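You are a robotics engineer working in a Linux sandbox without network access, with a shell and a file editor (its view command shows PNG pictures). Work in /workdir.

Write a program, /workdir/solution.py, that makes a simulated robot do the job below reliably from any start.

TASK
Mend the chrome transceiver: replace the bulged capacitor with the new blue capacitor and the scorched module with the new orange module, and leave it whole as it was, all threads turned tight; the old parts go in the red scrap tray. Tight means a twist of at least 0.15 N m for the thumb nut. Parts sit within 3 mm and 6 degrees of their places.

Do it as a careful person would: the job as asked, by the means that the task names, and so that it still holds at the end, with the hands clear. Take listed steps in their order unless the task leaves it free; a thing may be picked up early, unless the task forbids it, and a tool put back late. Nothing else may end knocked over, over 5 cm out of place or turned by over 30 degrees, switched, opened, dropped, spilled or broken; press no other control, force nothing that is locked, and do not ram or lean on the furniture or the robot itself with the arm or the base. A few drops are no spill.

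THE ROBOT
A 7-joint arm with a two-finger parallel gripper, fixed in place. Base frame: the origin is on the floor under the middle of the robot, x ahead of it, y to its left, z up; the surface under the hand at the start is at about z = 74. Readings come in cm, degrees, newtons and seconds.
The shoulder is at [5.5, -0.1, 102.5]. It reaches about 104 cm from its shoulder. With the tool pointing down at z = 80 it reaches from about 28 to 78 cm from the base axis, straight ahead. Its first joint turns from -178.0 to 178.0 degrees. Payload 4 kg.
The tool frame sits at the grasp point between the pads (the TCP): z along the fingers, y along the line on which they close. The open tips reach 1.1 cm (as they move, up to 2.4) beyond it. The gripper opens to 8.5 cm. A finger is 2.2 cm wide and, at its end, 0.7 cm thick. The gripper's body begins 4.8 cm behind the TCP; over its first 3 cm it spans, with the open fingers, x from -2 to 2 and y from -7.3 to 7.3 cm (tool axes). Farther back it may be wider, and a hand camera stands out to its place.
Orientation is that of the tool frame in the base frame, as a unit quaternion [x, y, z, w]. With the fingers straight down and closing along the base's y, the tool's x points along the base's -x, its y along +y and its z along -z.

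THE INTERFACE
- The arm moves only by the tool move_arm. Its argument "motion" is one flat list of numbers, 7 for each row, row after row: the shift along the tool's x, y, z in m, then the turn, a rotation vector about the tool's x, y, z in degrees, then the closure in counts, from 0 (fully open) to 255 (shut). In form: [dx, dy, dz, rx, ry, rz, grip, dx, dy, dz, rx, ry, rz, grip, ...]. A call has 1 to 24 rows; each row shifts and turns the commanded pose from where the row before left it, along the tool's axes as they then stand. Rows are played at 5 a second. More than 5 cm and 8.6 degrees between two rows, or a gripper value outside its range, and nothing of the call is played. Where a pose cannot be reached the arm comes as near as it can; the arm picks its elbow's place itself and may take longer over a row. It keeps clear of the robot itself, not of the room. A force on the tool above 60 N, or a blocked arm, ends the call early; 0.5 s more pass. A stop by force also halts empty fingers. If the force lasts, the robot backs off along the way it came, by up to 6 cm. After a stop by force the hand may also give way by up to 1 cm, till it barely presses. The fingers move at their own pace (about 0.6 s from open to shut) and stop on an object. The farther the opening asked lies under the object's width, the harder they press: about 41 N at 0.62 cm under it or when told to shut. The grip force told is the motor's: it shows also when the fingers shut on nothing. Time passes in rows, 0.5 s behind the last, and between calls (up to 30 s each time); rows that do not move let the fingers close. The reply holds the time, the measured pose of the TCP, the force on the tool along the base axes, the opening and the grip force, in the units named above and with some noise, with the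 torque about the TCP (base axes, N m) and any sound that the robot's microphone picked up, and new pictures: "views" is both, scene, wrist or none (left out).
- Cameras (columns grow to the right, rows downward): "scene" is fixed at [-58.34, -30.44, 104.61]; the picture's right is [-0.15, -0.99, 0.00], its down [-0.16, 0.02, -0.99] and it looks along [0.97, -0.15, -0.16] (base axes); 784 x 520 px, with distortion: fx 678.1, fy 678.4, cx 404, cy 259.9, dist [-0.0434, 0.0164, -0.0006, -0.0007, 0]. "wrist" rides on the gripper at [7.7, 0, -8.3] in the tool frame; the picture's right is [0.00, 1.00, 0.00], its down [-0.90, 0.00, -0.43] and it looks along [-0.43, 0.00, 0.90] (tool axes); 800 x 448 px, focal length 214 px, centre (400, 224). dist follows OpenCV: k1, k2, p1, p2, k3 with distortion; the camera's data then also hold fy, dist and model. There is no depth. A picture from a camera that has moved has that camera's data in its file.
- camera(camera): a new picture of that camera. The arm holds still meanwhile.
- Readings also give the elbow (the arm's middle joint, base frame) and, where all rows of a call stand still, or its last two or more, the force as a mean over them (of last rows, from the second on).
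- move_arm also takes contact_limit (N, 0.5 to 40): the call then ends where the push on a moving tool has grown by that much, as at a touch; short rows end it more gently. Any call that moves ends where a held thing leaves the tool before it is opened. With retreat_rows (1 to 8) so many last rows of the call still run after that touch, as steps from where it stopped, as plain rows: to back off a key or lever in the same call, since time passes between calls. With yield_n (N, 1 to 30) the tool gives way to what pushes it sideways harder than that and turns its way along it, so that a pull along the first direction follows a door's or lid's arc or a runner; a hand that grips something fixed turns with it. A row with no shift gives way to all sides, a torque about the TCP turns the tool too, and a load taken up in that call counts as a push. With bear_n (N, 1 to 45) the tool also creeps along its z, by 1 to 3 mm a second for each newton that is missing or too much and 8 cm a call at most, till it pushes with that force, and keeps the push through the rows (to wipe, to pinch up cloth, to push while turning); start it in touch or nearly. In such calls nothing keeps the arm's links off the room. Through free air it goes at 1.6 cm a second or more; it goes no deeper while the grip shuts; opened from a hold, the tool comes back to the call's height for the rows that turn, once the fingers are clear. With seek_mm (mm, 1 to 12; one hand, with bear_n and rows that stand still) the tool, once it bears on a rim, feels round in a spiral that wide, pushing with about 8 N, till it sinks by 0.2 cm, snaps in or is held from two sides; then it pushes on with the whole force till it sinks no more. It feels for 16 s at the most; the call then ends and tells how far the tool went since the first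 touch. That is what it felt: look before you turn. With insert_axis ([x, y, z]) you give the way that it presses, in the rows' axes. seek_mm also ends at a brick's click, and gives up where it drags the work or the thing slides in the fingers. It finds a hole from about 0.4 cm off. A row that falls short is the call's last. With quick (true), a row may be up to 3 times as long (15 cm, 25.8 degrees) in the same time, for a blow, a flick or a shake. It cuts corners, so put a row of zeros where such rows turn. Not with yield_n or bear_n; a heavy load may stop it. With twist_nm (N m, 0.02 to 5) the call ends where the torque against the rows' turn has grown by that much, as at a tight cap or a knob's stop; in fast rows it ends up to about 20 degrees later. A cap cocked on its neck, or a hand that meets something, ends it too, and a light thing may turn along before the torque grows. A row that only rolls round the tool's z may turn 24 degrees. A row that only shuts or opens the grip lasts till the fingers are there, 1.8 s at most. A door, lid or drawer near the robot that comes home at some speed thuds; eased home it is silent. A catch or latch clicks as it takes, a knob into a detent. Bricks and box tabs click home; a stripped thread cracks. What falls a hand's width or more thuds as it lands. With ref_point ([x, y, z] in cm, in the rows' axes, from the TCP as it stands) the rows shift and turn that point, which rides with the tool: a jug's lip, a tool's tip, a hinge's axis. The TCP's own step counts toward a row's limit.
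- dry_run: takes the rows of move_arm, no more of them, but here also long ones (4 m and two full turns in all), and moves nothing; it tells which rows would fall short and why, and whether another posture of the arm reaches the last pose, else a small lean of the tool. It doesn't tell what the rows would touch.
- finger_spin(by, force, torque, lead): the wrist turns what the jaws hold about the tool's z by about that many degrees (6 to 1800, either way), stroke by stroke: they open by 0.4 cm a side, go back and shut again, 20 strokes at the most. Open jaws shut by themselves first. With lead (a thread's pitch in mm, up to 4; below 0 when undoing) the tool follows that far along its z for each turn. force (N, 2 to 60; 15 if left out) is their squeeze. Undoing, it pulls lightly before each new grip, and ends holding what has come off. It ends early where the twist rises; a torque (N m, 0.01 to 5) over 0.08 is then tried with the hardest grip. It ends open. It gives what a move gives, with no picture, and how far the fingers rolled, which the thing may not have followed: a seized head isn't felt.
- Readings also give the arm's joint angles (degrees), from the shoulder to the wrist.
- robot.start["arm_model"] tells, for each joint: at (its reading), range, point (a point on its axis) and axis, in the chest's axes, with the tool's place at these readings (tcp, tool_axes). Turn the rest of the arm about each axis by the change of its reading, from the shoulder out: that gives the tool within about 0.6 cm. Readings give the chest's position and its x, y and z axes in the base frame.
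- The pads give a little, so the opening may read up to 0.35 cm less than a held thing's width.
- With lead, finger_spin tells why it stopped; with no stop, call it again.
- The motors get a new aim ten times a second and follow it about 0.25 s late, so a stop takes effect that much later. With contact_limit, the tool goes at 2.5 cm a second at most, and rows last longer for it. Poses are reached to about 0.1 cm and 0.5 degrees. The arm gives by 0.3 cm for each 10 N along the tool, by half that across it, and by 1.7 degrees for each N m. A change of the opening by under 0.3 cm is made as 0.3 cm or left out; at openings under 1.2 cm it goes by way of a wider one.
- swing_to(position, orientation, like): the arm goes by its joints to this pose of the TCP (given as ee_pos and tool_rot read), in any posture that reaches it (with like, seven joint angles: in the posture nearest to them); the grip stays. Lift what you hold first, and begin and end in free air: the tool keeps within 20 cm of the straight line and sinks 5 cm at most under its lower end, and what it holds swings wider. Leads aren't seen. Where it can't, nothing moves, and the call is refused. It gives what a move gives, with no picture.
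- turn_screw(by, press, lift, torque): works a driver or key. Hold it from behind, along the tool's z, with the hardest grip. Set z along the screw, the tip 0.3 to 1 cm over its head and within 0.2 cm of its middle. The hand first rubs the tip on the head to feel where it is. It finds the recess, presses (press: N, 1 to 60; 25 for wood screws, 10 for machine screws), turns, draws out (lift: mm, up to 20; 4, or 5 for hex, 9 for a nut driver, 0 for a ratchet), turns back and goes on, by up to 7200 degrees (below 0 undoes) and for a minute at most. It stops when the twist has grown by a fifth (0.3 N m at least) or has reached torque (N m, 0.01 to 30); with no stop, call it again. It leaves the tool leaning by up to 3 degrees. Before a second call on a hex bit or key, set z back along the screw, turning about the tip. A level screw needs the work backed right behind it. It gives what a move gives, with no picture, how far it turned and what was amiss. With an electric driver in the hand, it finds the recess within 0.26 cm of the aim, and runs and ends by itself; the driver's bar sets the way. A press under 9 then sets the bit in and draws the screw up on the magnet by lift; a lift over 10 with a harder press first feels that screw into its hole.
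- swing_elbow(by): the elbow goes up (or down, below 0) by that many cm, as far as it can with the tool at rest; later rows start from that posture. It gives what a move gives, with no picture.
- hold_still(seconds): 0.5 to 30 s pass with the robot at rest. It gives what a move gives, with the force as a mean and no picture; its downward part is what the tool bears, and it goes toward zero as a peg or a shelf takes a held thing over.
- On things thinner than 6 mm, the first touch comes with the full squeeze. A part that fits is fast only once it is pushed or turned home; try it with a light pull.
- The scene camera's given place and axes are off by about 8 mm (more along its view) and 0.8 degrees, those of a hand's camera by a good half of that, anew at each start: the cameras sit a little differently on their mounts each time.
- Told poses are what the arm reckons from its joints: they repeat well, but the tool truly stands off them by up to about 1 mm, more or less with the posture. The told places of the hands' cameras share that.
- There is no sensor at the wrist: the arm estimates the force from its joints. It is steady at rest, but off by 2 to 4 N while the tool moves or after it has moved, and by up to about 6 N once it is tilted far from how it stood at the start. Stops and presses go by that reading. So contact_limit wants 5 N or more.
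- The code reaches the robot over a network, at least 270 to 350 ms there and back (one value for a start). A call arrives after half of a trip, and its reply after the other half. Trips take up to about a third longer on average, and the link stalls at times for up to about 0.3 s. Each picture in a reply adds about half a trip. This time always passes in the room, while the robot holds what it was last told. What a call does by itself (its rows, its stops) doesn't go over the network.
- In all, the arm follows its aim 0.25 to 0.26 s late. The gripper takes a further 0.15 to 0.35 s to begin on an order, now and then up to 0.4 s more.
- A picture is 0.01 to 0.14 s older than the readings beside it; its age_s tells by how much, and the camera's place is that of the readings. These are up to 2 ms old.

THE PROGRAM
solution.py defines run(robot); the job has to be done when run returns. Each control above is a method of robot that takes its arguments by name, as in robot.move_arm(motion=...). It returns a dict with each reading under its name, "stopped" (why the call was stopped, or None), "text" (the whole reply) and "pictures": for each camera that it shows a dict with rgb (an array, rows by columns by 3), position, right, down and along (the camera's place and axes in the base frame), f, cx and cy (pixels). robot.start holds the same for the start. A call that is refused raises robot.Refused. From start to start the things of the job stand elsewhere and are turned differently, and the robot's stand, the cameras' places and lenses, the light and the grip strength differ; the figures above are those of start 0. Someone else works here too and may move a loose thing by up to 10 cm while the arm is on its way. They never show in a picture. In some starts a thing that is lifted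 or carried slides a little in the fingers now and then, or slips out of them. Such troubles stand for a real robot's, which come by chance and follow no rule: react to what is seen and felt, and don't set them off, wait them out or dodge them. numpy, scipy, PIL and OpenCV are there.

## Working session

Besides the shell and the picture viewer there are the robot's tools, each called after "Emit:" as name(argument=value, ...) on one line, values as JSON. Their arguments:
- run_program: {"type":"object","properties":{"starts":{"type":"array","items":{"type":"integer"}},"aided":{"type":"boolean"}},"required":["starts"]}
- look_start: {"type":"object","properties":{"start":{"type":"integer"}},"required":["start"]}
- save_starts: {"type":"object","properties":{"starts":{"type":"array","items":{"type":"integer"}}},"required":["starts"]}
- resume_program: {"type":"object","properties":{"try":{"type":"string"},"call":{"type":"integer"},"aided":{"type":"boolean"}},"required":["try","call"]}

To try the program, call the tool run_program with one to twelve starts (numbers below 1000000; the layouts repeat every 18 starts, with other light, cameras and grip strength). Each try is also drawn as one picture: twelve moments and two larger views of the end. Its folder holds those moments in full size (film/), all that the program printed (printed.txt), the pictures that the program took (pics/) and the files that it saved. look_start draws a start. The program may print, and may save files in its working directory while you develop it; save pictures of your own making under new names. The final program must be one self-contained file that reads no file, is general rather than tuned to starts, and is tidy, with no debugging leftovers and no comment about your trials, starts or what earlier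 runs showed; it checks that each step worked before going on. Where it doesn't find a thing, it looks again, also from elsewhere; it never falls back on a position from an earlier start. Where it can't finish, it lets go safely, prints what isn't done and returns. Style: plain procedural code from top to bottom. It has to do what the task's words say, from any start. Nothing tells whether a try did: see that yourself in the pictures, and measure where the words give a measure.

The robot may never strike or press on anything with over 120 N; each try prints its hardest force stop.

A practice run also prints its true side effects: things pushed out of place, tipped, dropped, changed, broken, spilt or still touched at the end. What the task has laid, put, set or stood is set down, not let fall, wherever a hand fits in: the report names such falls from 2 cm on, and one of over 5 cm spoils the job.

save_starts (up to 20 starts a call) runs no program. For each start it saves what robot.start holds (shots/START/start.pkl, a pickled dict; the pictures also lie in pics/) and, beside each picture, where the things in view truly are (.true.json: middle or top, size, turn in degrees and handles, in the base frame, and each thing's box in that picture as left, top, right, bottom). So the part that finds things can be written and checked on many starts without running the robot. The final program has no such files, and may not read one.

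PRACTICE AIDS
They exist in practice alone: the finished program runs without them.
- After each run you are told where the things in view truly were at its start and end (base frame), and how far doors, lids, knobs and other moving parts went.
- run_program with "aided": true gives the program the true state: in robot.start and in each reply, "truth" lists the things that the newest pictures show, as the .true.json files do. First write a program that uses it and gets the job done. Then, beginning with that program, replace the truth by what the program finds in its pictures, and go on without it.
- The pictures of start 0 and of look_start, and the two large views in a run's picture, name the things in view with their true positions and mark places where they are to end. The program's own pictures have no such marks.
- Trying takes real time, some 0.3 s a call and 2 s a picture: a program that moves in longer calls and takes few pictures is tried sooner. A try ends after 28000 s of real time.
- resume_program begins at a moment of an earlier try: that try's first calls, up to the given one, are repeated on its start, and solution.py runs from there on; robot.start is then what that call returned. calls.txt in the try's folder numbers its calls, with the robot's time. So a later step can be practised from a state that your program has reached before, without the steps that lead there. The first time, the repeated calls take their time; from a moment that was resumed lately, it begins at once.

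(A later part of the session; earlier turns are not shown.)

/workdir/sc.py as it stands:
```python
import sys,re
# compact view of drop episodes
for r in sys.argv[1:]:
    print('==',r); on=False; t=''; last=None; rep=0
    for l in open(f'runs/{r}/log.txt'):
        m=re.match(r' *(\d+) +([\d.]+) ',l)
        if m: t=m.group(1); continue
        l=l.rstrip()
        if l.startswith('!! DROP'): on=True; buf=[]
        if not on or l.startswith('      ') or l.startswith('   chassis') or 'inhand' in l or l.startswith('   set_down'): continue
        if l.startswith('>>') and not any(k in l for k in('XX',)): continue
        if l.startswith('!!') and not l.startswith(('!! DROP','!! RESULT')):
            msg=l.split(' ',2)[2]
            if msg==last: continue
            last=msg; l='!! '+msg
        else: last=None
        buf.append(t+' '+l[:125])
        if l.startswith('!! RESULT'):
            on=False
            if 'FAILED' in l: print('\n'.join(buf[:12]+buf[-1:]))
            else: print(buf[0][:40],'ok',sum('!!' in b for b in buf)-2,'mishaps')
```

```bash
cd /workdir; python sc.py $(ls runs | grep ^040) | cut -c1-135 | sed 's/!! DROP //; s/ share.*ok/ ok/'
```

```text
== 040_start126
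203 new capacitor test ok 2 mishaps
312 old module test ok 1 mishaps
378 new module test ok 0 mishaps
437 can test ok 1 mishaps
500 old capacitor test ok 0 mishaps
547 speaker test ok 0 mishaps
== 040_start127
127 left nut x share 0.19 -4.60 -3.18 89.00 yaw 119.9
131    locate-in left nut -8.00 0.15 82.70 yaw -3.0 err -2.91 2.48 0.05 dyaw -32.2 tilt 0/180
137 !! the fingers did not get the left nut
140    locate-in left nut -9.41 0.65 80.87 yaw -21.0 err -3.35 2.51 0.04 dyaw 39.8 tilt 0/63
146 !! the fingers did not get the left nut
149    locate-in left nut -8.00 0.15 82.70 yaw -3.0 err -2.98 2.41 0.05 dyaw -32.2 tilt 0/180
155 !! the fingers came down on something
158    locate-in left nut -8.35 1.45 81.55 yaw -66.0 err -2.82 2.56 0.15 dyaw -5.2 tilt 0/90
186 !! the fingers came down on something
189    locate-in left nut -8.45 -1.35 81.55 yaw 63.0 err -2.86 2.02 0.15 dyaw 33.8 tilt 0/90
195 !! the fingers did not get the left nut
198    locate-in left nut -9.25 0.55 81.55 yaw -21.0 err -3.06 2.36 0.15 dyaw 39.8 tilt 0/90
266 !! RESULT left nut FAILED
== 040_start128
163 left nut x share 0.75 16.68 -12.10 89.00 yaw 89.5
167    locate-in left nut -8.79 1.19 80.87 yaw -51.1 err -27.33 16.26 6.24 dyaw -12.1 tilt 0/63
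173 !! the fingers did not get the left nut
176    locate-in left nut -7.56 0.11 80.20 yaw -2.1 err -26.79 16.05 6.25 dyaw 36.9 tilt 0/0
182 !! the fingers did not get the left nut
185    locate-in left nut -7.98 0.09 82.70 yaw -0.1 err -27.21 16.03 6.25 dyaw 38.9 tilt 0/180
191 !! the fingers did not get the left nut
194    locate-in left nut -8.73 1.29 81.55 yaw -54.1 err -27.23 16.22 6.35 dyaw -15.1 tilt 0/90
216 !! the fingers did not get the left nut
219    locate-in left nut -7.58 0.09 80.20 yaw -0.1 err -26.81 16.03 6.25 dyaw 38.9 tilt 0/0
225 !! the fingers did not get the left nut
228    locate-in left nut -8.49 1.29 80.87 yaw -66.1 err -27.28 16.21 6.24 dyaw -27.1 tilt 0/63
284 !! RESULT left nut FAILED
== 040_start129
203 new capacitor test ok 0 mishaps
295 old module test ok 0 mishaps
335 new module test ok 0 mishaps
385 can test ok 0 mishaps
455 old capacitor test ok 0 mishaps
495 speaker test ok 0 mishaps
545 cover test ok 0 mishaps
== 040_start130
206 new capacitor test ok 0 mishaps
292 old module test ok 1 mishaps
347 new module test ok 0 mishaps
445 can test ok 0 mishaps
511 old capacitor test ok 2 mishaps
569 speaker test ok 0 mishaps
619 cover test ok 0 mishaps
== 040_start131
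143 cover x ok 0 mishaps
219 new capacitor test ok 0 mishaps
257 old module test ok 4 mishaps
371 new module test ok 1 mishaps
463 can test ok 1 mishaps
559 old capacitor test share 0.00 -4.09 1.15 81.09 yaw -0.1
564    locate-in old capacitor -3.92 1.11 75.00 yaw -12.3 err 0.14 0.01 -0.15 dyaw -12.2 tilt 0/0
576    locate tray 19.45 0.89 74.00 yaw 146.2 moved 0.0 err 0.03 -0.06 -0.00 dyaw 0.2 tilt 0/0
576 !! the tray is out of reach
580    locate tray 19.46 0.88 74.00 yaw 146.2 moved 0.0 err 0.04 -0.07 -0.00 dyaw 0.2 tilt 0/0
580 !! the tray is out of reach
584    locate tray 19.45 0.90 74.00 yaw 146.2 moved 0.0 err 0.03 -0.05 -0.00 dyaw 0.2 tilt 0/0
584 !! the tray is out of reach
588    locate tray 19.44 0.87 74.00 yaw 146.2 moved 0.0 err 0.02 -0.08 -0.00 dyaw 0.2 tilt 0/0
588 !! the tray is out of reach
592    locate tray 19.45 0.90 74.00 yaw 146.2 moved 0.0 err 0.03 -0.05 -0.00 dyaw 0.2 tilt 0/0
592 !! the tray is out of reach
612 !! RESULT old capacitor FAILED a step failed again and again
651 speaker test ok 0 mishaps
701 cover test ok 0 mishaps
== 040_start132
155 left nut x share 0.80 20.67 -12.16 89.00 yaw 99.9
159    locate-in left nut -9.42 0.69 80.87 yaw -23.9 err -15.40 15.46 6.24 dyaw -31.0 tilt 0/63
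165 !! the fingers did not get the left nut
168    locate-in left nut -9.35 0.89 81.55 yaw -35.9 err -15.35 15.38 6.35 dyaw -43.0 tilt 0/90
174 !! the fingers did not get the left nut
177    locate-in left nut -9.42 0.89 80.87 yaw -29.9 err -15.46 15.56 6.24 dyaw -37.0 tilt 0/63
183 !! the fingers did not get the left nut
186    locate-in left nut -9.12 1.09 80.87 yaw -38.9 err -15.25 15.61 6.24 dyaw 44.0 tilt 0/63
206 !! the fingers did not get the left nut
209    locate-in left nut -8.77 -1.20 81.55 yaw 67.6 err -15.30 15.18 6.35 dyaw -29.4 tilt 0/90
215 !! the fingers did not get the left nut
218    locate-in left nut -6.65 0.09 81.55 yaw -179.9 err -14.91 15.31 6.35 dyaw -7.0 tilt 0/90
274 !! RESULT left nut FAILED
== 040_start133
143 cover x ok 1 mishaps
229 new capacitor test ok 0 mishaps
316 old module test ok 0 mishaps
355 new module test ok 2 mishaps
454 can test ok 0 mishaps
595 old capacitor test ok 1 mishaps
644 speaker test ok 0 mishaps
712 cover test ok 0 mishaps
== 040_start134
199 cover x ok 0 mishaps
273 new capacitor test ok 2 mishaps
361 old module test ok 0 mishaps
399 new module test ok 2 mishaps
460 can test ok 0 mishaps
525 old capacitor test ok 1 mishaps
565 speaker test ok 1 mishaps
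624 cover test ok 0 mishaps
```

```bash
cd /workdir && ls && wc -l src/*.py && cat build.sh && cat src/a_head.py src/b_arm.py
```

```text
b0.py
b1.py
build.sh
dev.py
ds.py
ev.py
exp.py
ins.py
lg.sh
lib.py
log.txt
mont.py
pics
plantest.py
rp.py
runs
sc.py
seg.sh
shots
solution.py
src
src_017
src_025
src_027
src_029
src_036
src_040
start0
sub.py
t1.py
t10.py
t11.py
t12.py
t13.py
t14.py
t15.py
t16.py
t17.py
t18.py
t19.py
t2.py
t20.py
t20b.py
t21.py
t22.py
t23.py
t3.py
t4.py
t5.py
t6.py
t7.py
t8.py
t9.py
v
vt.py
  173 src/a_head.py
  153 src/b_arm.py
  308 src/c_find.py
  267 src/c_see.py
  235 src/d_plan.py
  378 src/e_job.py
  136 src/y_dev.py
   36 src/z_tail.py
 1686 total
#!/bin/bash
cd /workdir/src
if [ "$1" = final ]; then cat a_head.py b_arm.py c_see.py c_find.py d_plan.py e_job.py > ../solution.py
else (cat a_head.py b_arm.py c_see.py c_find.py d_plan.py e_job.py; echo; cat y_dev.py z_tail.py) > ../solution.py; fi
python -m pyflakes ../solution.py 2>/dev/null | grep -v redefinition; python -c "compile(open('../solution.py').read(),'s','exec')"
"""Mend the chrome transceiver: open it, change the capacitor and the module, and close it again.

Lengths are in cm and angles in degrees. Poses are 4 x 4 matrices in the work frame, which is laid
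on the transceiver once it is found: x to the right, y away from the robot, z up from the floor.
A thing's own frame sits in the middle of its foot, and the fingers close along its y.
"""
from collections import namedtuple
from itertools import product
from types import SimpleNamespace

import cv2
import numpy as np
from numpy.linalg import inv, norm
from scipy.spatial.transform import Rotation

BENCH = 74.0
CRUISE = 89.0
UPPER_ARM, FOREARM, WRIST_TO_TCP = 42.1, 31.4, 30.95
FULL_STRETCH = 72.8
FULL_OPENING = 8.51
FINGERTIP = 2.4
THINNEST = 1.4

CHASSIS = (21.5, 16.4, 6.2)
OPEN_CHASSIS = (21.0, 16.0, 6.0)
INNER_CHASSIS = (19.4, 14.6)
KNOBS, BOARD = 1.4, 1.0
SMALL_COMPONENTS = ((-8, 6.3), (0, 6.3), (5.8, 6.5), (7.3, 6.1), (-7.8, -5.8), (-6.5, -6), (1, -5.9), (3.5, -6), (5.5, -6), (7.5, -6))
TRAY = (12.0, 8.5, 2.2)
TRAY_FLOOR = 0.4
BLOCK = (10.0, 5.1, 1.3)
BENCH_TINT = np.array([0.77, 1.0, 1.2])
MAP_CORNER, MAP_CELL, MAP_SHAPE = np.array([-44.0, -28.0]), 0.5, (88, 176)
SURVEY_SPOTS = ((22, -2), (0, -6), (-22, -2))
LOOKOUT = ((-37, -27), (42, 6))
BEHIND, BEHIND_SLOPE = 11.5, 0.3

# size: length, width, height. pinch: width between the pads. hold: height of the TCP over the foot.
# seat: x, y, height of the foot and turn in the chassis. lead_in: the highest that a miss can end over
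# the seat. rests: a part that stops lower than this over its seat has found it.
Part = namedtuple("Part", "size pinch hold seat lead_in rests")
PARTS = {
    "right nut": Part((2.7, 2.7, 2.5), 2.7, 3.2, (8.8, 0, 6.2, 90), 1.2, 0.8),
    "left nut": Part((2.7, 2.7, 2.5), 2.7, 3.2, (-8.8, 0, 6.2, 90), 1.2, 0.8),
    "cover": Part((21.5, 16.4, 1.4), 1.4, 5.1, (0, 0, 4.8, 180), 1.4, 0.25),
    "speaker": Part((10.2, 4.4, 1.7), 4.4, 2.6, (-4.1, 1.23, 3.8, 90), 1.2, 0.25),
    "can": Part((4.9, 4.1, 3.1), 4.1, 3.8, (4.0, 1.23, 1.0, 180), 2.4, 0.9),
    "old capacitor": Part((1.8, 1.8, 2.7), 1.8, 3.8, (-4.1, 1.23, 1.0, 180), 0.6, 0.9),
    "new capacitor": Part((1.8, 1.8, 2.4), 1.8, 3.7, (-4.1, 1.23, 1.0, 180), 0.6, 0.9),
    "old module": Part((3.0, 2.0, 2.4), 2.0, 3.5, (4.0, 1.23, 1.0, 180), 0.8, 0.9),
    "new module": Part((3.0, 2.0, 2.4), 2.0, 3.5, (4.0, 1.23, 1.0, 180), 0.8, 0.9),
}
NUTS = ("right nut", "left nut")
NUT_NECK = (1.5, 1.2)
PINS = 0.3
SPEAKER_PERCHES = ((6.0, 0), (3.8, 0), (3.8, 15), (1.0, 18), (1.0, 35))
LATCHED = ("new capacitor", "new module", "can")
HANDLE = (7.5, 1.4, 4.4)
PITCH, TIGHT = 1.0, 0.25
SLIDE = 0.3
AIMS = ((0, 0), (0.2, 0), (-0.2, 0))

# goal: pose of the tool. width: between the pads. way: how the part is to rest when it is set down.
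# cost: 0 for the grasp that puts a part in, and from PLAIN on for one that only moves it as it lies.
Grasp = namedtuple("Grasp", "goal width cost way")
PLAIN, AWKWARD = 0.9, 1.6

S = SimpleNamespace()


class Mishap(Exception):
    """A step went wrong in a way that a fresh attempt may mend."""


class Stuck(Exception):
    """The job cannot be carried on."""


# ---------------------------------------------------------------- geometry

def pose(x=0.0, y=0.0, z=0.0, yaw=0.0, tilt=0.0, roll=0.0):
    result = np.eye(4)
    result[:3, :3] = Rotation.from_euler("ZYX", [yaw, tilt, roll], degrees=True).as_matrix()
    result[:3, 3] = x, y, z
    return result


def hand_pose(x, y, z, yaw, tilt=0.0):
    """The tool pointing down, its camera on the side that yaw names; tilt swings the fingers that way."""
    return pose(x, y, z, yaw) @ np.diag([1.0, -1.0, -1.0, 1.0]) @ pose(tilt=tilt)


def raised(frame, by):
    return pose(z=by) @ frame


def at_height(frame, z):
    return raised(frame, z - frame[2, 3])


def yaw_of(frame):
    x, y = (frame[1, 1], -frame[0, 1]) if abs(frame[2, 1]) < 0.7 else frame[:2, 0]
    return np.degrees(np.arctan2(y, x))


def is_upright(frame):
    return frame[2, 2] > 0.8


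def is_lying(frame):
    return abs(frame[2, 2]) <= 0.8


def turn_between(first, second):
    return Rotation.from_matrix(first[:3, :3].T @ second[:3, :3]).as_rotvec(degrees=True)


def gap_between(first, second):
    return norm(first[:2, 3] - second[:2, 3])


def carried(frame, points):
    return points @ frame[:3, :3].T + frame[:3, 3]


def rectangle(length, width, *heights):
    return np.array([(x * length / 2, y * width / 2, z) for z in heights for x, y in ((-1, -1), (1, -1), (1, 1), (-1, 1))])


def circle(diameter, *heights):
    angles = np.radians(np.arange(0, 360, 15))
    return np.array([(diameter / 2 * np.cos(a), diameter / 2 * np.sin(a), z) for z in heights for a in angles])


def size_of(name):
    return TRAY if name == "tray" else PARTS[name].size


def middle_of(name, frame):
    return carried(frame, np.array([0, 0, size_of(name)[2] / 2]))


def solid_of(name):
    length, width, height = size_of(name)
    if name in NUTS:
        return np.vstack([circle(length, NUT_NECK[1], height), circle(NUT_NECK[0], 0)])
    return rectangle(length, width, 0, height)


def resting(name, frame):
    """The pose of a thing that is turned like frame and rests on the level z = 0, its middle over the origin."""
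    return pose(*-middle_of(name, frame)[:2], -carried(frame, solid_of(name))[:, 2].min()) @ frame


def is_round(name):
    return size_of(name)[0] == size_of(name)[1]


def turned_over(name, frame, turn):
    """The pose of a thing that is turned in its own axes, with its body on the same spot and level as before."""
    body = np.array([0, 0, (size_of(name)[2] + PINS * name.startswith("new")) / 2])
    way = resting(name, frame @ turn)
    return pose(*(carried(frame, body) - carried(way, body))[:2], carried(frame, solid_of(name))[:, 2].min()) @ way


def seat_of(name):
    return S.chassis @ pose(*PARTS[name].seat)


def places():
    return {**S.place, **{name: seat_of(name) for name in S.seated}}


# ---------------------------------------------------------------- the arm

def posture(goal, stretch=71.3):
    """Joint angles that reach goal with the elbow up, or None where that comes close to a limit."""
    goal = S.world @ goal
    wrist = goal[:3, 3] - WRIST_TO_TCP * goal[:3, 2] - S.shoulder
    span = norm(wrist)
    if not 29 < span < stretch:
        return None
    heading = np.degrees(np.arctan2(wrist[1], wrist[0]))
    elbow = np.arccos((span ** 2 - UPPER_ARM ** 2 - FOREARM ** 2) / (2 * UPPER_ARM * FOREARM))
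    lift = np.arccos(wrist[2] / span) - np.arctan2(FOREARM * np.sin(elbow), UPPER_ARM + FOREARM * np.cos(elbow))
    lift, elbow = np.degrees([lift, elbow])
    rest = inv(pose(yaw=heading, tilt=lift + elbow)) @ goal @ pose(yaw=180)
    roll, bend, spin = Rotation.from_matrix(rest[:3, :3]).as_euler("ZYZ", degrees=True)
    if abs(roll) > 110 or not 12 < bend < 110 or abs(spin) > 150:
        return None
    return [heading, lift, 0.0, elbow, -roll, bend, -spin]


def tool():
    """The measured pose of the TCP."""
    result = pose(*S.reply["ee_pos"])
    result[:3, :3] = Rotation.from_quat(S.reply["tool_rot"]).as_matrix()
    return inv(S.world) @ result


def note(reply):
    """Keep a reply, and notice a part that has left the fingers."""
    S.reply = reply
    S.snapped = S.snapped or "snap" in reply["text"]
    if S.held and (reply["width"] < THINNEST - 0.6 or "left the tool" in reply["text"]):
        name = S.fallen = S.held
        S.held, S.aim = None, tool()
        S.tumbled.add(name)
        S.place[name] = pose(*S.aim[:2, 3], BENCH, yaw_of(S.aim @ S.grasp))
        raise Mishap(f"the {name} slipped out of the fingers")
    return reply


def play(rows, **options):
    return note(S.robot.move_arm(motion=[float(value) for row in rows for value in [*row, S.grip]], **options))


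def move(goal, step=4.5, **options):
    """Go to goal in a straight line. Tells whether the tool got there without a stop."""
    start = S.aim
    turn, shift = turn_between(start, goal), goal[:3, 3] - start[:3, 3]
    count = int(max(1, np.ceil(norm(shift) / step), np.ceil(norm(turn) / 8)))
    rows = []
    for index in range(count):
        axes = start[:3, :3] @ Rotation.from_rotvec(turn * index / count, degrees=True).as_matrix()
        rows.append([*(axes.T @ shift / count / 100), *(turn / count)])
    for first in range(0, count, 24):
        reply = play(rows[first:first + 24], **options)
        if "out of reach" in reply["text"]:
            S.aim = tool()
            raise Mishap("a place was out of reach")
        if reply["stopped"]:
            done = (tool()[:3, 3] - start[:3, 3]) @ shift / max(shift @ shift, 1e-9)
            S.aim = pose(*(shift * (done - 1))) @ goal
            if not options:
                S.aim = tool()
                raise Mishap("the arm met something on its way")
            return False
    off = tool()[:3, 3] - goal[:3, 3]
    S.aim = pose(*off) @ goal if norm(off) > 0.25 else goal
    return True


def rest(**options):
    return play([[0] * 6] * 2, **options)


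def rise(height=CRUISE):
    if S.aim[2, 3] < height - 0.7:
        move(at_height(S.aim, height))


def swing(goal):
    """Go to goal by the joints. Tells whether the arm found a way."""
    joints, target = posture(goal, FULL_STRETCH), S.world @ goal
    if joints is None:
        return False
    try:
        note(S.robot.swing_to(position=target[:3, 3].tolist(), like=[float(angle) for angle in joints],
                              orientation=Rotation.from_matrix(target[:3, :3]).as_quat().tolist()))
    except S.robot.Refused:
        return False
    S.aim = goal
    if S.reply["stopped"] or norm(tool()[:3, 3] - goal[:3, 3]) > 1:
        S.aim = tool()
        raise Mishap("the arm met something on its way")
    return True


def facing_out(spot, z, tilt=0.0):
    """The tool over a spot, or as near to it as the arm is at ease, its camera on the side away from the robot."""
    shoulder = carried(inv(S.world), S.shoulder)[:2]
    x, y = spot - shoulder
    return pose(*shoulder, 0, np.degrees(np.arctan2(y, x))) @ hand_pose(np.clip(np.hypot(x, y), 40, 55), 0, z, 0, tilt)


def travel(goal):
    """Go up, and across to goal, which has to be in free air; in stages where one swing won't do."""
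    rise()
    if swing(goal):
        return
    if posture(goal, FULL_STRETCH) is None:
        raise Mishap("a place was out of reach")
    stages = [facing_out(spot, CRUISE + 4) for spot in np.linspace(S.aim[:2, 3], goal[:2, 3], 3)]
    for stage in (*stages, goal):
        if not swing(stage):
            move(stage)


def lower(goal, expected, step=0.2):
    """Go down to goal or to a touch; a touch more than expected over goal is felt twice. Gives the height left."""
    before = None
    for _ in range(5):
        arrived = move(goal, step=step, contact_limit=6)
        left = tool()[2, 3] - goal[2, 3]
        if arrived and left > 0.25:
            continue
        if arrived:
            return 0.0
        if left <= expected or (before is not None and abs(left - before) < 0.15):
            break
        before = left
        move(raised(S.aim, 0.5))
    return left


def feel_in(force):
    """Bear on the held part and feel round for its seat, then ease off. Tells whether it found a hold."""
    reply = play([[0] * 6] * 3, bear_n=force, seek_mm=3)
    if not reply["stopped"]:
        play([[0] * 6] * 4, bear_n=4)
    S.aim = tool()
    return "sank" in reply["text"]


def open_to(width):
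    S.held = None
    S.grip = int(round(np.clip(254 * (1 - width / FULL_OPENING), 0, 255)))
    play([[0] * 6])


def shut():
    S.grip = 255
    return play([[0] * 6])["width"]
```

```bash
cd /workdir && cat src/c_see.py src/c_find.py
```

```text
# ---------------------------------------------------------------- pictures

# What a thing shows of itself: the tone of its pixels and its convex pieces. Of a chrome thing only
# the top counts, since its sides mirror the bench.
LOOKS = {
    "cover": ("thing", [rectangle(21.5, 16.4, 1.4)]),
    "fallen cover": ("grey", [rectangle(21.5, 16.4, 1.4)]),
    "far cover": ("dim", [rectangle(21.5, 16.4, 1.4)]),
    "chassis": ("green", [rectangle(20.4, 15.75, 6.0)]),
    "nut": ("grey", [circle(2.7, 1.8, 2.5)]),
    "tipped nut": ("grey", [circle(2.7, NUT_NECK[1], 2.5), circle(NUT_NECK[0], 0, NUT_NECK[1])]),
    "speaker": ("grey", [rectangle(6.0, 4.4, 0.2, 1.5), rectangle(10.2, 2.2, 0.2)]),
    "tipped speaker": ("grey", [rectangle(6.0, 4.4, 0.2, 1.6), rectangle(10.2, 2.2, 0, 0.2)]),
    "can": ("grey", [rectangle(4.9, 4.1, 3.1)]),
    "can on end": ("grey", [rectangle(0, 4.1, 0, 3.1) - (2.45, 0, 0)]),
    "can on side": ("grey", [rectangle(4.9, 0, 0, 3.1) + (0, 2.05, 0)]),
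    "new capacitor": ("grey", [circle(1.45, 2.4)]),
    "tipped capacitor": ("blue", [circle(1.8, PINS, 2.35)]),
    "old capacitor": ("dull", [circle(1.8, 0, 2.6)]),
    "tipped old capacitor": ("dull", [circle(1.8, PINS, 2.55)]),
    "new module": ("orange", [rectangle(3.0, 2.0, 0, 2.4)]),
    "tipped module": ("orange", [rectangle(3.0, 2.0, PINS, 2.4)]),
    "old module": ("dull", [rectangle(3.0, 2.0, 0, 2.4)]),
    "tray": ("red", [rectangle(*TRAY[:2], TRAY[2])]),
    "block": ("wood", [rectangle(*BLOCK[:2], 0, BLOCK[2])]),
}


def ways_to_rest(name):
    """The ways in which a thing may come to rest: (its looks, its pose on the level z = 0, the turns to try)."""
    on_end, on_side, inverted, half_turn = pose(tilt=90), pose(roll=90), pose(tilt=180), range(0, 180, 6)
    ways = [("nut" if name in NUTS else name, pose(), [0] if is_round(name) else half_turn)]
    if name in NUTS:
        ways += [("tipped nut", inverted, [0])]
        ways += [("tipped nut", turn, [yaw - 15, yaw, yaw + 15]) for turn in (on_end, pose(tilt=63)) for yaw in range(0, 360, 45)]
    elif name == "new capacitor":
        ways += [("tipped capacitor", on_end, half_turn), ("tipped capacitor", inverted, [0])]
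    elif name == "old capacitor":
        ways += [("tipped old capacitor", on_end, half_turn)]
    elif name.endswith("module"):
        ways += [("tipped module" if name == "new module" else name, turn, half_turn) for turn in (on_end, on_side)]
    elif name == "can":
        ways += [("can on end", on_end, half_turn), ("can on side", on_side, half_turn)]
    elif name == "speaker":
        ways += [("tipped speaker", turn, half_turn) for turn in (inverted, on_side, pose(yaw=180) @ on_side)]
    return [(kind, resting(name, turn), yaws) for kind, turn, yaws in ways]


def view_of(reply):
    """The hand camera's picture in a reply, with what is needed to measure in it."""
    picture = reply["pictures"]["wrist"]
    told = np.eye(4)
    told[:3] = np.column_stack([picture[key] for key in ("right", "down", "along", "position")])
    return SimpleNamespace(rgb=picture["rgb"].astype(np.float32), told=told, focal=picture["f"], tones={},
                           middle=np.array([picture["cx"], picture["cy"]]) - 0.5, opening=reply["width"],
                           from_tool=inv(told) @ S.world @ tool(), aim=S.aim)


def camera_of(view):
    return inv(S.world) @ view.told @ S.mount


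def pixels_of(view, points, camera=None):
    local = carried(inv(camera_of(view) if camera is None else camera), points)
    return view.focal * local[..., :2] / np.maximum(local[..., 2:], 0.5) + view.middle


def sample(image, pixels):
    pixels = np.clip(pixels, -100, 2000).astype(np.float32)
    return cv2.remap(image, pixels[..., 0], pixels[..., 1], cv2.INTER_LINEAR)


def ramp(value, low, high):
    return np.clip((value - low) / (high - low), 0, 1)


def balance_colours(view):
    """Set the gains that give the blue bench its standard tint, whatever the light."""
    colours = cv2.blur(view.rgb, (5, 5))[::4, ::4].reshape(-1, 3) + 6
    red, green, blue = colours.T
    blueness = (blue - red) / (blue + red)
    likely = (blueness > 0.08) & (blueness < 0.3) & (blue > 1.03 * green) & (green > 50)
    if likely.sum() > 200:
        bench = colours[likely & (abs(blueness - np.percentile(blueness[likely], 65)) < 0.015)]
        S.gains = (BENCH_TINT / np.median(bench / bench[:, 1:2], axis=0)).astype(np.float32)


def tone_of(view, tone):
    """For each pixel, from 0 to 1, how well it has the named tone."""
    if not view.tones:
        red, green, blue = ((cv2.GaussianBlur(view.rgb, (0, 0), 0.8) + 6) * S.gains).transpose(2, 0, 1)
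        blueness, redness = (blue - red) / (blue + red), (red - green) / (red + green)
        yellowing = (green - blue) / np.maximum(red - blue, 10)
        tones = view.tones
        tones["green"] = ramp((green - np.maximum(red, blue)) / green, 0.03, 0.18)
        tones["blue"] = ramp((blue - green) / blue, 0.27, 0.4)
        tones["bare"] = ramp(blueness, 0.15, 0.19) * ramp((blue - green) / blue, 0.06, 0.1) * (1 - tones["blue"])
        tones["thing"] = ramp(blueness, 0.18, 0.09)
        tones["warmth"], tones["light"] = ramp(blueness, 0, -1) + 0.01, green / 255
        warm = ramp(blueness, -0.08, -0.18)
        tones["grey"] = tones["thing"] * (1 - warm) * (1 - tones["green"])
        tones["red"] = ramp(redness, 0.12, 0.25) * ramp(yellowing, 0.25, 0.12)
        tones["wood"] = warm * ramp(yellowing, 0.15, 0.3)
        orange = tones["wood"] * np.maximum(ramp(redness, 0.1, 0.16), ramp(yellowing, 0.57, 0.5))
        level = np.average(blue, weights=tones["bare"] + 1e-6)
        glare = ramp(np.minimum(red, blue) / level, 1.0, 1.2)
        tones["bench"] = tones["bare"] * ramp((blue - green) / blue, 0.26, 0.22) * ramp(blue / level, 0.45, 0.6)
        tones["dim"] = tones["grey"] * (1 - 0.7 * ramp(np.minimum(red, blue) / level, 1.1, 1.35))
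        tones["orange"] = np.maximum(orange, glare * cv2.dilate(orange, np.ones((25, 25))))
        tones["blue"] = np.maximum(tones["blue"], ramp((blue - green) / blue, 0.19, 0.23) * ramp((blue - green) / level, 0.25, 0.32))
        tones["dull"] = 1 - np.maximum(tones["red"], tones["bare"])
    return view.tones[tone]


def changes_between(view, earlier):
    """For each pixel, from 0 to 1, how much it differs from an earlier view from the same place."""
    now, before = (cv2.GaussianBlur(each.rgb, (0, 0), 1.0) + 10 for each in (view, earlier))
    now *= np.median(before / now, axis=(0, 1))
    near = np.ones((3, 3))
    return ramp(np.maximum(now / cv2.dilate(before, near), cv2.erode(before, near) / now).max(axis=2), 1.1, 1.3)


def fill_hull(mask, pixels, value=0):
    cv2.fillConvexPoly(mask, cv2.convexHull(np.clip(pixels, -3000, 3000).round().astype(np.int32)), value)


def clear_of(view, boxes=()):
    """Mask of the pixels that show neither the hand nor one of the boxes."""
    mask = np.ones(view.rgb.shape[:2], np.float32)
    points = hand_points(view.opening)
    fingers, knuckles = points[:, 2] > -2, (points[:, 2] < -1) & (points[:, 2] > -7.5)
    palm = knuckles & (points[:, 2] < -4.6)
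    for part in [part & (side * points[:, 1] > 0) for part in (fingers, knuckles) for side in (-1, 1)] + [palm]:
        fill_hull(mask, pixels_of(view, carried(view.from_tool, points[part]), S.mount))
    mask = cv2.erode(mask, np.ones((9, 9)), borderValue=0)
    for frame, length, width, height in boxes:
        fill_hull(mask, pixels_of(view, carried(frame, rectangle(length + 0.3, width + 0.3, 0, height))))
    return mask


def ground_grid(corner, cell, shape, z):
    columns, rows = np.meshgrid(np.arange(shape[1]), np.arange(shape[0]))
    return np.dstack([corner[0] + cell * columns, corner[1] + cell * rows, np.full(shape, z)])


def search(view, kind, near, radius, yaws, boxes=(), tone=None):
    """Slide and turn the thing's outline over the picture. Gives how well it fits at best, and where."""
    tone = tone or LOOKS[kind][0]
    pieces = [carried(pose(*-near[:2, 3], 0) @ near, piece) for piece in LOOKS[kind][1]]
    level = pieces[0][:, 2].max() * 0.75 + pieces[0][:, 2].min() * 0.25
    eye = camera_of(view)[:3, 3] - (*near[:2, 3], 0)
    outlines = [[eye[:2] + (carried(pose(yaw=yaw), piece) - eye)[:, :2] * (eye[2] - level) / (eye[2] - piece[:, 2:])
                 for piece in pieces] for yaw in yaws]
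    extent = max(norm(piece, axis=1).max() for outline in outlines for piece in outline)
    cell, border = max(extent / 36, 0.1), 0.7 + extent / 12
    half, reach = int((extent + border) / cell) + 1, int(radius / cell)
    size = 2 * (half + reach) + 1
    corner = near[:2, 3] - cell * (half + reach)
    pixels = pixels_of(view, ground_grid(corner, cell, (size, size), level))
    seen = sample(clear_of(view, boxes), pixels)
    shown = sample(tone_of(view, tone), pixels) * seen
    if S.bench is not None:
        over_bench = np.zeros_like(shown)
        fill_hull(over_bench, (S.bench - corner) / cell, 1)
        shown *= over_bench
    best = -1.0, near
    for yaw, outline in zip(yaws, outlines):
        inside = np.zeros((2 * half + 1, 2 * half + 1), np.uint8)
        for piece in outline:
            fill_hull(inside, piece / cell + half, 1)
        around = (cv2.distanceTransform(1 - inside, cv2.DIST_L2, 3) * cell < border) & (inside == 0)
        fit = 0
        for region, sign in ((inside, 1), (around, -1)):
            weights = (region / region.sum()).astype(np.float32)
            share = cv2.matchTemplate(seen, weights, cv2.TM_CCORR)
            unseen = np.maximum(0.6 - share, 0)
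            fit = fit + sign * (cv2.matchTemplate(shown, weights, cv2.TM_CCORR) + unseen * (sign < 0)) / (share + unseen)
        _, top, _, (column, row) = cv2.minMaxLoc(fit)
        if top > best[0]:
            spot = near[:2, 3] + cell * (np.array([column, row]) - reach)
            best = top, pose(*spot, 0, yaw) @ pose(*-near[:2, 3], 0) @ near
    return best


def outline_of(view, pieces, frame):
    """Points on the thing's outline as the view shows it, in the thing's frame, and the way out at each."""
    flat = [pixels_of(view, carried(frame, piece)).astype(np.float32) for piece in pieces]
    points, normals = [], []
    for index, piece in enumerate(pieces):
        corners = cv2.convexHull(flat[index], returnPoints=False).ravel()
        for first, second in zip(corners, np.roll(corners, -1)):
            side = flat[index][second] - flat[index][first]
            count = int(np.clip(norm(side) / 3, 1, 60))
            for share in (np.arange(count) + 0.5) / count:
                points.append(piece[first] + share * (piece[second] - piece[first]))
                normals.append(np.array([side[1], -side[0]]) / max(norm(side), 1e-6))
    points, normals = np.array(points), np.array(normals)
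    outside = pixels_of(view, carried(frame, points)) + normals
    free = [all(cv2.pointPolygonTest(cv2.convexHull(piece), tuple(map(float, spot)), False) < 0 for piece in flat)
            for spot in outside]
    return points[free], normals[free]


def edges_of(view, pieces, tone, frame, reach, mask):
    """Where the picture has the outline's points, up to reach pixels off. Also gives how many are in view."""
    points, normals = outline_of(view, pieces, frame)
    pixels = pixels_of(view, carried(frame, points))
    steps = np.arange(-reach - 3, reach + 3.1, 0.5)
    lines = pixels[:, None] + steps[:, None] * normals[:, None]
    colours = sum(sample(view.rgb, lines + side * normals[:, None, ::-1] * (1, -1)) for side in (-1, 0, 1)) / 3
    if tone == "green":
        colours = colours @ [[-1], [2], [-1]]
    slope = norm(colours[:, 8:-4] - colours[:, 4:-8], axis=2)
    in_view = sample(mask, lines)
    in_view = np.minimum(in_view[:, :-12], in_view[:, 12:]) > 0.9
    tones = sample(tone_of(view, tone), lines)
    change = np.maximum(tones[:, :-12] - tones[:, 12:], 0) * in_view
    rows, at = np.arange(len(points)), np.argmax((np.sqrt(slope) * change)[:, 1:-1], axis=1) + 1
    for _ in range(3):
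        at = np.clip(at + np.sign(slope[rows, at + 1] - slope[rows, at - 1]).astype(int)
                     * (np.maximum(slope[rows, at + 1], slope[rows, at - 1]) > slope[rows, at]), 1, slope.shape[1] - 2)
    before, peak, after = (slope[rows, at + k] for k in (-1, 0, 1))
    found = (change[rows, at] > 0.3) & (peak > 5) & (peak >= np.maximum(before, after))
    offsets = steps[at + 6] + 0.25 * (after - before) / np.maximum(2 * peak - before - after, 1e-6)
    edges = (pixels + offsets[:, None] * normals)[found]
    return points[found], edges, normals[found], in_view[:, in_view.shape[1] // 2].sum()


def twist(values):
    result = pose(*values[:3])
    result[:3, :3] = Rotation.from_rotvec(values[3:], degrees=True).as_matrix()
    return result


def fit_outline(views, kind, frame, reaches=(5, 3, 2), boxes=(), tone=None, rise_by=0.0, lean_by=0.0, calibrate=False):
    """Fit a thing's outline to the edges in the views. Gives its pose and the share of the outline that agrees.

    The thing slides and turns on its level; it may also be off in height by rise_by and lean by
    lean_by. With calibrate, the camera's true seat on the hand is worked out at the same time.
    """
    tone, pieces = tone or LOOKS[kind][0], LOOKS[kind][1]
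    masks = [clear_of(view, boxes) for view in views]
    start, mount = frame, S.mount
    spread = np.array([5, 5, rise_by, lean_by, lean_by, 30] + calibrate * [0.5, 0.5, 0.5, 0.5, 0.5, 0.5])

    def placed(values):
        values = values * spread
        about = pose(*start[:3, 3])
        return about @ twist(values[:6]) @ inv(about) @ start, mount @ twist(values[6:]) if calibrate else mount

    def misses(values):
        thing, seat = placed(values)
        return np.concatenate([((pixels_of(view, carried(thing, points), inv(S.world) @ view.told @ seat) - edges)
                                * normals).sum(axis=1) for view, (points, edges, normals, _) in zip(views, matches)])

    values = np.zeros(len(spread))
    for reach in reaches:
        matches = [edges_of(view, pieces, tone, frame, reach, mask) for view, mask in zip(views, masks)]
        for _ in range(4):
            miss = misses(values)
            slopes = np.column_stack([(misses(values + 1e-3 * unit) - miss) / 1e-3 for unit in np.eye(len(values))])
            weighted = slopes.T / (1 + (miss / (0.25 * reach)) ** 2) / 4
            values = values - np.linalg.solve(weighted @ slopes + np.eye(len(values)), weighted @ miss + values)
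        frame, S.mount = placed(values)
    return frame, (abs(misses(values)) < 1.2).sum() / max(sum(match[3] for match in matches), 8)


# ---------------------------------------------------------------- finding things

def snap():
    return view_of(rest(views="wrist"))


def look(x, y, height, yaw=90):
    """Bring the camera over a spot of the bench, or as near as the arm gets, and take a picture."""
    spot = np.clip([x, y], *LOOKOUT)
    inward = carried(inv(S.world), S.shoulder)[:2] - spot
    for back in (0, 2, -2, 4, -4, 7, -7, 10, -10, 15, -15, 20, 25):
        for tilt in (6, 14):
            camera = hand_pose(*(spot + back * inward / norm(inward)), BENCH + height, yaw, tilt)
            goal = camera @ pose(-7.7, 0, 8.3)
            goal = at_height(goal, max(goal[2, 3], CRUISE))
            if posture(goal) is not None:
                travel(goal)
                return snap()
    raise Mishap("a place was out of reach")


def overlook(spot):
    """Take a wide view straight down from high over a spot."""
    travel(facing_out(spot, BENCH + 32, 25))
    return snap()


def bench_in(view):
    """The outline of the bench top as far as a view shows it."""
    grid = ground_grid(camera_of(view)[:2, 3] - 70, 1.0, (140, 140), BENCH)
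    bare = sample(tone_of(view, "bench") * clear_of(view), pixels_of(view, grid)) > 0.5
    bare = cv2.morphologyEx(bare.astype(np.uint8), cv2.MORPH_OPEN, np.ones((4, 4)))
    return cv2.convexHull(grid[bare > 0][:, :2].astype(np.float32))[:, 0] if bare.any() else np.zeros((3, 2))


def lay_work_frame(cover):
    cover = S.world @ cover
    away = cover[:2, 1] @ (cover[:2, 3] - S.shoulder[:2]) > 0
    S.world, S.bench = at_height(cover, 0) @ pose(yaw=0 if away else 180), None
    S.aim, S.chassis = tool(), pose(z=BENCH)


def find_transceiver():
    """Lay the work frame on the transceiver, and learn from its cover how the camera sits on the hand."""
    S.world, S.mount = np.eye(4), np.eye(4)
    S.aim, view, before = tool(), snap(), None
    for attempt in range(5):
        balance_colours(view)
        S.bench = bench_in(view)
        score, frame = search(view, "far cover", pose(*camera_of(view)[:2, 3], BENCH + 4.8), 55, range(0, 180, 5))
        if score > 0.42 and before is not None and gap_between(frame, before) < 8:
            break
        way, before = frame[:2, 3] - S.aim[:2, 3], frame
        view = overlook(S.aim[:2, 3] + way * (1 if score > 0.45 else min(1, 6 * attempt / norm(way))))
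    else:
        raise Mishap("the transceiver is nowhere to be seen")
    lay_work_frame(frame)
    view = look(0, 0, 30)
    balance_colours(view)
    score, frame = search(view, "cover", pose(z=BENCH + 4.8), 12, range(-90, 90, 2))
    if score < 0.55:
        raise Mishap("the transceiver could not be made out")
    lay_work_frame(frame)
    views = [view, look(0, -1, 32, 20), look(0, -1, 32, 160), look(14, -2, 27), look(-14, -2, 27)]
    frame, share = fit_outline(views, "cover", pose(z=BENCH + 4.8), (12, 8, 4, 2, 2), calibrate=True)
    if share < 0.45:
        raise Mishap("the transceiver could not be made out")
    lay_work_frame(frame)


def find_chassis():
    """Measure where the transceiver stands now, by its cover or by its open rim."""
    kind, level = ("cover", 4.8) if "cover" in S.seated else ("chassis", 0.0)
    for aside, height in ((0, 28), (0, 28), (6, 36), (-6, 36), (0, 28)):
        view = look(S.chassis[0, 3] + aside, S.chassis[1, 3], height)
        score, frame = search(view, kind, raised(S.chassis, level), 13, range(-30, 31, 2))
        if score > 0.4:
            frame, share = fit_outline([view], kind, frame, (8, 4, 2))
            moved = gap_between(frame, S.chassis)
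            S.chassis = at_height(frame, BENCH)
            if share > 0.45 and moved < 2:
                S.earlier = view, places()
                return
    raise Mishap("the transceiver could not be made out")


def hiding(name):
    """The known things that could be taken for the named one."""
    boxes = [(S.chassis, *CHASSIS), (S.chassis @ pose(0, -KNOBS), *CHASSIS[:2], 4.5)]
    if "cover" in S.seated:
        boxes.append((S.chassis, CHASSIS[0] - 1, 3.0, 9.2))
    for other, frame in S.place.items():
        if other not in (name, "tray"):
            boxes += boxes_of(other, frame)
    return boxes


def best_of(matches):
    return max(matches, key=lambda match: match[0])


def sight(view, name, spot, radius):
    """The best match of a loose thing within radius of a spot: (score, pose)."""
    boxes = hiding(name)
    return best_of(search(view, kind, pose(*spot, BENCH) @ way, radius, yaws, boxes) for kind, way, yaws in ways_to_rest(name))


def over_tray(spot):
    return "tray" in S.place and clearance(np.array([[*spot, BENCH]]), [(S.place["tray"], *TRAY)]) < -0.8


def profile_of(view, tone, frame, length, ys):
    """The mean of a tone along strips that run in the frame's x, at these y."""
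    strips = np.array([[(x, y, 0) for x in np.linspace(-length / 2, length / 2, 7)] for y in ys])
    return sample(tone_of(view, tone), pixels_of(view, carried(frame, strips))).mean(axis=1)


def colour_on_top(view, name, frame):
    """How much of its body's colour a new part shows on top, where it has a metal disc or a white stripe."""
    top = frame @ pose(z=PARTS[name].size[2])
    if is_round(name):
        return profile_of(view, "blue", top, 0.8, np.linspace(-0.4, 0.4, 7)).mean()
    warmth = profile_of(view, "warmth", top, 1.6, np.linspace(-0.9, 0.9, 19))
    return ramp((warmth[5:-5] / np.minimum(warmth[:-10], warmth[10:])).min(), 0.5, 1)


def shows_bar(frame, views):
    """Whether a bright bar runs across the flat speaker's top, as it does when that lies on its face."""
    top = raised(frame @ pose(z=PARTS["speaker"].size[2] / 2), 0.7)
    lights = [profile_of(view, "light", top, 4.0, (-1.7, 0, 1.7)) for view in views]
    return max(middle / max(left, right, 0.01) for left, middle, right in lights) > 1.4


def shows_mark(name, frame, views):
    return is_upright(frame) and min(colour_on_top(view, name, frame) for view in views) < 0.2


def mark_up(name, frame, views):
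    """Of the poses of a new part that have this outline, the one whose z runs to the side with the mark."""
    if shows_mark(name, frame, views):
        return frame
    choices = []
    for roll in range(0, 360, 180 if is_round(name) else 90):
        way, colour = turned_over(name, frame, pose(roll=roll)), 0.45
        if is_upright(way):
            colour = min(colour_on_top(view, name, way) for view in views)
        elif is_lying(way):
            spot, along = middle_of(name, way) + 15 * way[:3, 2], np.degrees(np.arctan2(way[1, 2], way[0, 2]))
            colour = colour_on_top(look(*spot[:2], 24, (along + 90) % 180), name, way)
        choices.append((-colour, way))
    return best_of(choices)[1]


def settle(views, name, kind, frame):
    """Fit a thing's outline on the level of the bench, unless it plainly rests on something higher."""
    boxes, spot = hiding(name), middle_of(name, frame)[:2]
    lifted, share = fit_outline(views, kind, frame, (7, 4, 2), boxes, rise_by=2)
    on_block = clearance(np.array([[*spot, BENCH]]), S.fixtures) < 0
    rise_by = lifted[2, 3] - frame[2, 3]
    if rise_by > (0.3 if on_block else 0.9):
        return lifted, share - 0.3 * (not on_block)
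    return fit_outline(views, kind, raised(lifted, -rise_by), (3, 2), boxes)


def pose_in(views, name, spot):
    """The pose of a thing near a spot, in the way of resting that fits the views best; None where none fits."""
    fits, floor = [], pose(*spot, BENCH + TRAY_FLOOR * (name != "tray" and over_tray(spot)))
    for kind, way, yaws in ways_to_rest(name):
        score, frame = best_of(search(view, kind, floor @ way, 2, yaws, hiding(name)) for view in views)
        if score > 0.5:
            frame, share = settle(views, name, kind, frame)
            if name == "speaker" and not is_lying(frame) and shows_bar(frame, views) == is_upright(frame):
                continue
            if min(score, share) > 0.85 or (name == "new module" and share > 0.4 and shows_mark(name, frame, views)):
                return frame
            if share > 0.5:
                fits.append((score + share, frame))
    return best_of(fits)[1] if fits else None


def measure(name, spot, radius=12):
    """Take two close views of a thing near a spot. Gives its pose, or None where it is not there."""
    height = 30 if name == "cover" else 24
    first = look(spot[0] - 5, spot[1], height)
    score, frame = sight(first, name, spot, radius)
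    if score < 0.4:
        return None
    spot = middle_of(name, frame)[:2]
    second = look(spot[0] + 5, spot[1], height)
    if norm(camera_of(first)[:2, 3] - spot) > 8:
        first = look(spot[0] - 5, spot[1], height)
    frame = pose_in([first, second], name, spot)
    if frame is not None and name.startswith("new"):
        return mark_up(name, frame, [first, second])
    return frame


def guesses(name):
    """Spots where a thing may be: where it was last, then what wide views of the bench suggest."""
    if name in S.place:
        spot = middle_of(name, S.place[name])[:2]
        yield spot
        yield spot - (0, 6)
    for x, y in SURVEY_SPOTS:
        score, frame = sight(look(x, y, 36), name, (x, y), 24)
        if score > 0.35:
            yield middle_of(name, frame)[:2]


def remember(name, frame):
    """Note a thing's pose: of those that look alike, the one that is nearest to the last."""
    turns = [pose(), pose(yaw=180)] + (name == "can") * [pose(tilt=180), pose(roll=180)]
    last = S.place.get(name, frame)
    S.place[name] = min((turned_over(name, frame, turn) for turn in turns), key=lambda way: norm(turn_between(way, last)))


def find(name):
    """The pose of a loose thing wherever it is on the bench, or None."""
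    return next((frame for spot in guesses(name) for frame in [measure(name, spot)] if frame is not None), None)


def locate(name):
    """Find a loose thing afresh."""
    frame = find(name)
    if frame is None:
        raise Mishap(f"the {name} is nowhere to be seen")
    remember(name, frame)


def find_change(name):
    """The rough pose of a fallen part, by what has changed since the last look at the transceiver; or None."""
    earlier, place = S.earlier
    travel(earlier.aim)
    view, level = snap(), CHASSIS[2] if "cover" in S.seated else BOARD
    changed = np.maximum(changes_between(view, earlier), 0.5 * (1 - clear_of(view, boxes_of(name, place[name]))))
    changed *= clear_of(earlier) * (1 - tone_of(view, "green")) * (1 - tone_of(view, "bare"))
    inside = 1 - clear_of(view, [(raised(S.chassis, level), *INNER_CHASSIS, PARTS[name].size[2])])
    view.tones.update(anywhere=changed, inside=changed * inside, outside=changed * clear_of(view, [(S.chassis, *CHASSIS)]))
    regions = [("inside", raised(S.chassis, level), 10), ("outside", pose(*S.place[name][:2, 3], BENCH), 18)]
    trials = [(region, floor @ way, radius, kind, yaws)
              for (region, floor, radius), (kind, way, yaws) in product(regions, ways_to_rest(name))]
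    if name == "speaker":
        perches = [raised(S.chassis, height) @ resting(name, pose(tilt=tilt)) for height, tilt in SPEAKER_PERCHES]
        trials += [("anywhere", perch, 12, name, range(0, 360, 8)) for perch in perches]
    matches = []
    for region, near, radius, kind, yaws in trials:
        _, near = search(view, kind, near, radius, yaws, tone=region)
        matches.append((*search(view, kind, near, 1.5, range(-9, 10, 3), tone=region), kind, region))
    fits = []
    for score, near, kind, region in matches:
        if score > max(0.35, best_of(matches)[0] - 0.13):
            frame, share = fit_outline([view], kind, near, (4, 2), tone=region)
            unlikely = name.endswith("capacitor") and not is_lying(frame)
            fits.append((score + share - 0.3 * unlikely, frame if share > 0.5 else near))
    return best_of(fits)[1] if fits else None


def find_fallen_cover():
    """The pose of the cover after a fall: flat on the bench, on top of the chassis or leaning on it."""
    (x, y), yaw = S.place["cover"][:2, 3], yaw_of(S.place["cover"])
    views = [look(x + aside, y, 34) for aside in (-8, 8)]
    boxes = [box for name, frame in S.place.items() if name not in ("cover", "tray") for box in boxes_of(name, frame)]
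    fits = []
    for height, tilt in ((0, 0), (5.5, 0), (3, 17), (3, -17)):
        near = pose(x, y, BENCH + height, yaw, tilt)
        _, frame = best_of(search(view, "fallen cover", near, 12, range(-90, 90, 5), boxes) for view in views)
        fits.append(fit_outline(views, "fallen cover", frame, (12, 8, 4, 2), boxes, rise_by=3, lean_by=15)[::-1])
    share, frame = best_of(fits)
    if share < 0.3:
        raise Mishap("the cover is nowhere to be seen")
    return frame


def map_bench(views):
    """Map the bare bench top, and take its outline: nothing is looked for beyond that."""
    grid = ground_grid(MAP_CORNER, MAP_CELL, MAP_SHAPE, BENCH)
    bare = np.zeros(MAP_SHAPE, np.uint8)
    for view in views:
        bare |= sample(tone_of(view, "bare") * clear_of(view, hiding("tray")), pixels_of(view, grid)) > 0.5
    S.bare = cv2.medianBlur(bare, 3)
    wide = cv2.morphologyEx(S.bare, cv2.MORPH_OPEN, np.ones((11, 11)), borderValue=0)
    points = grid[cv2.erode(wide, np.ones((3, 3))) > 0][:, :2]
    S.bench = cv2.convexHull(np.vstack([points, points * (1, 0) + (0, BEHIND + 6.5)]).astype(np.float32))[:, 0]


def survey():
    """Map the bench, and find the tray, the new parts and the wooden blocks on it."""
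    views = [look(x, y, 36) for x, y in SURVEY_SPOTS]
    map_bench(views)
    for name in ("tray", "new module", "new capacitor"):
        score, frame = best_of(sight(view, name, spot, 24) for view, spot in zip(views, SURVEY_SPOTS))
        if score > 0.45:
            S.place[name] = frame
            for box, length, width, _ in boxes_of(name, frame):
                corners = carried(box, rectangle(length + 1.5, width + 1.5, 0))
                fill_hull(S.bare, (corners[:, :2] - MAP_CORNER) / MAP_CELL, 1)
    S.fixtures.clear()
    for view, spot in zip(views, SURVEY_SPOTS):
        for _ in range(2):
            boxes = hiding("block") + S.fixtures
            score, frame = search(view, "block", pose(*spot, BENCH), 22, range(0, 180, 6), boxes)
            if score > 0.6:
                S.fixtures.append((fit_outline(views, "block", frame, boxes=boxes)[0], *BLOCK))
    locate("tray")
    locate("new module")
    find_chassis()
```

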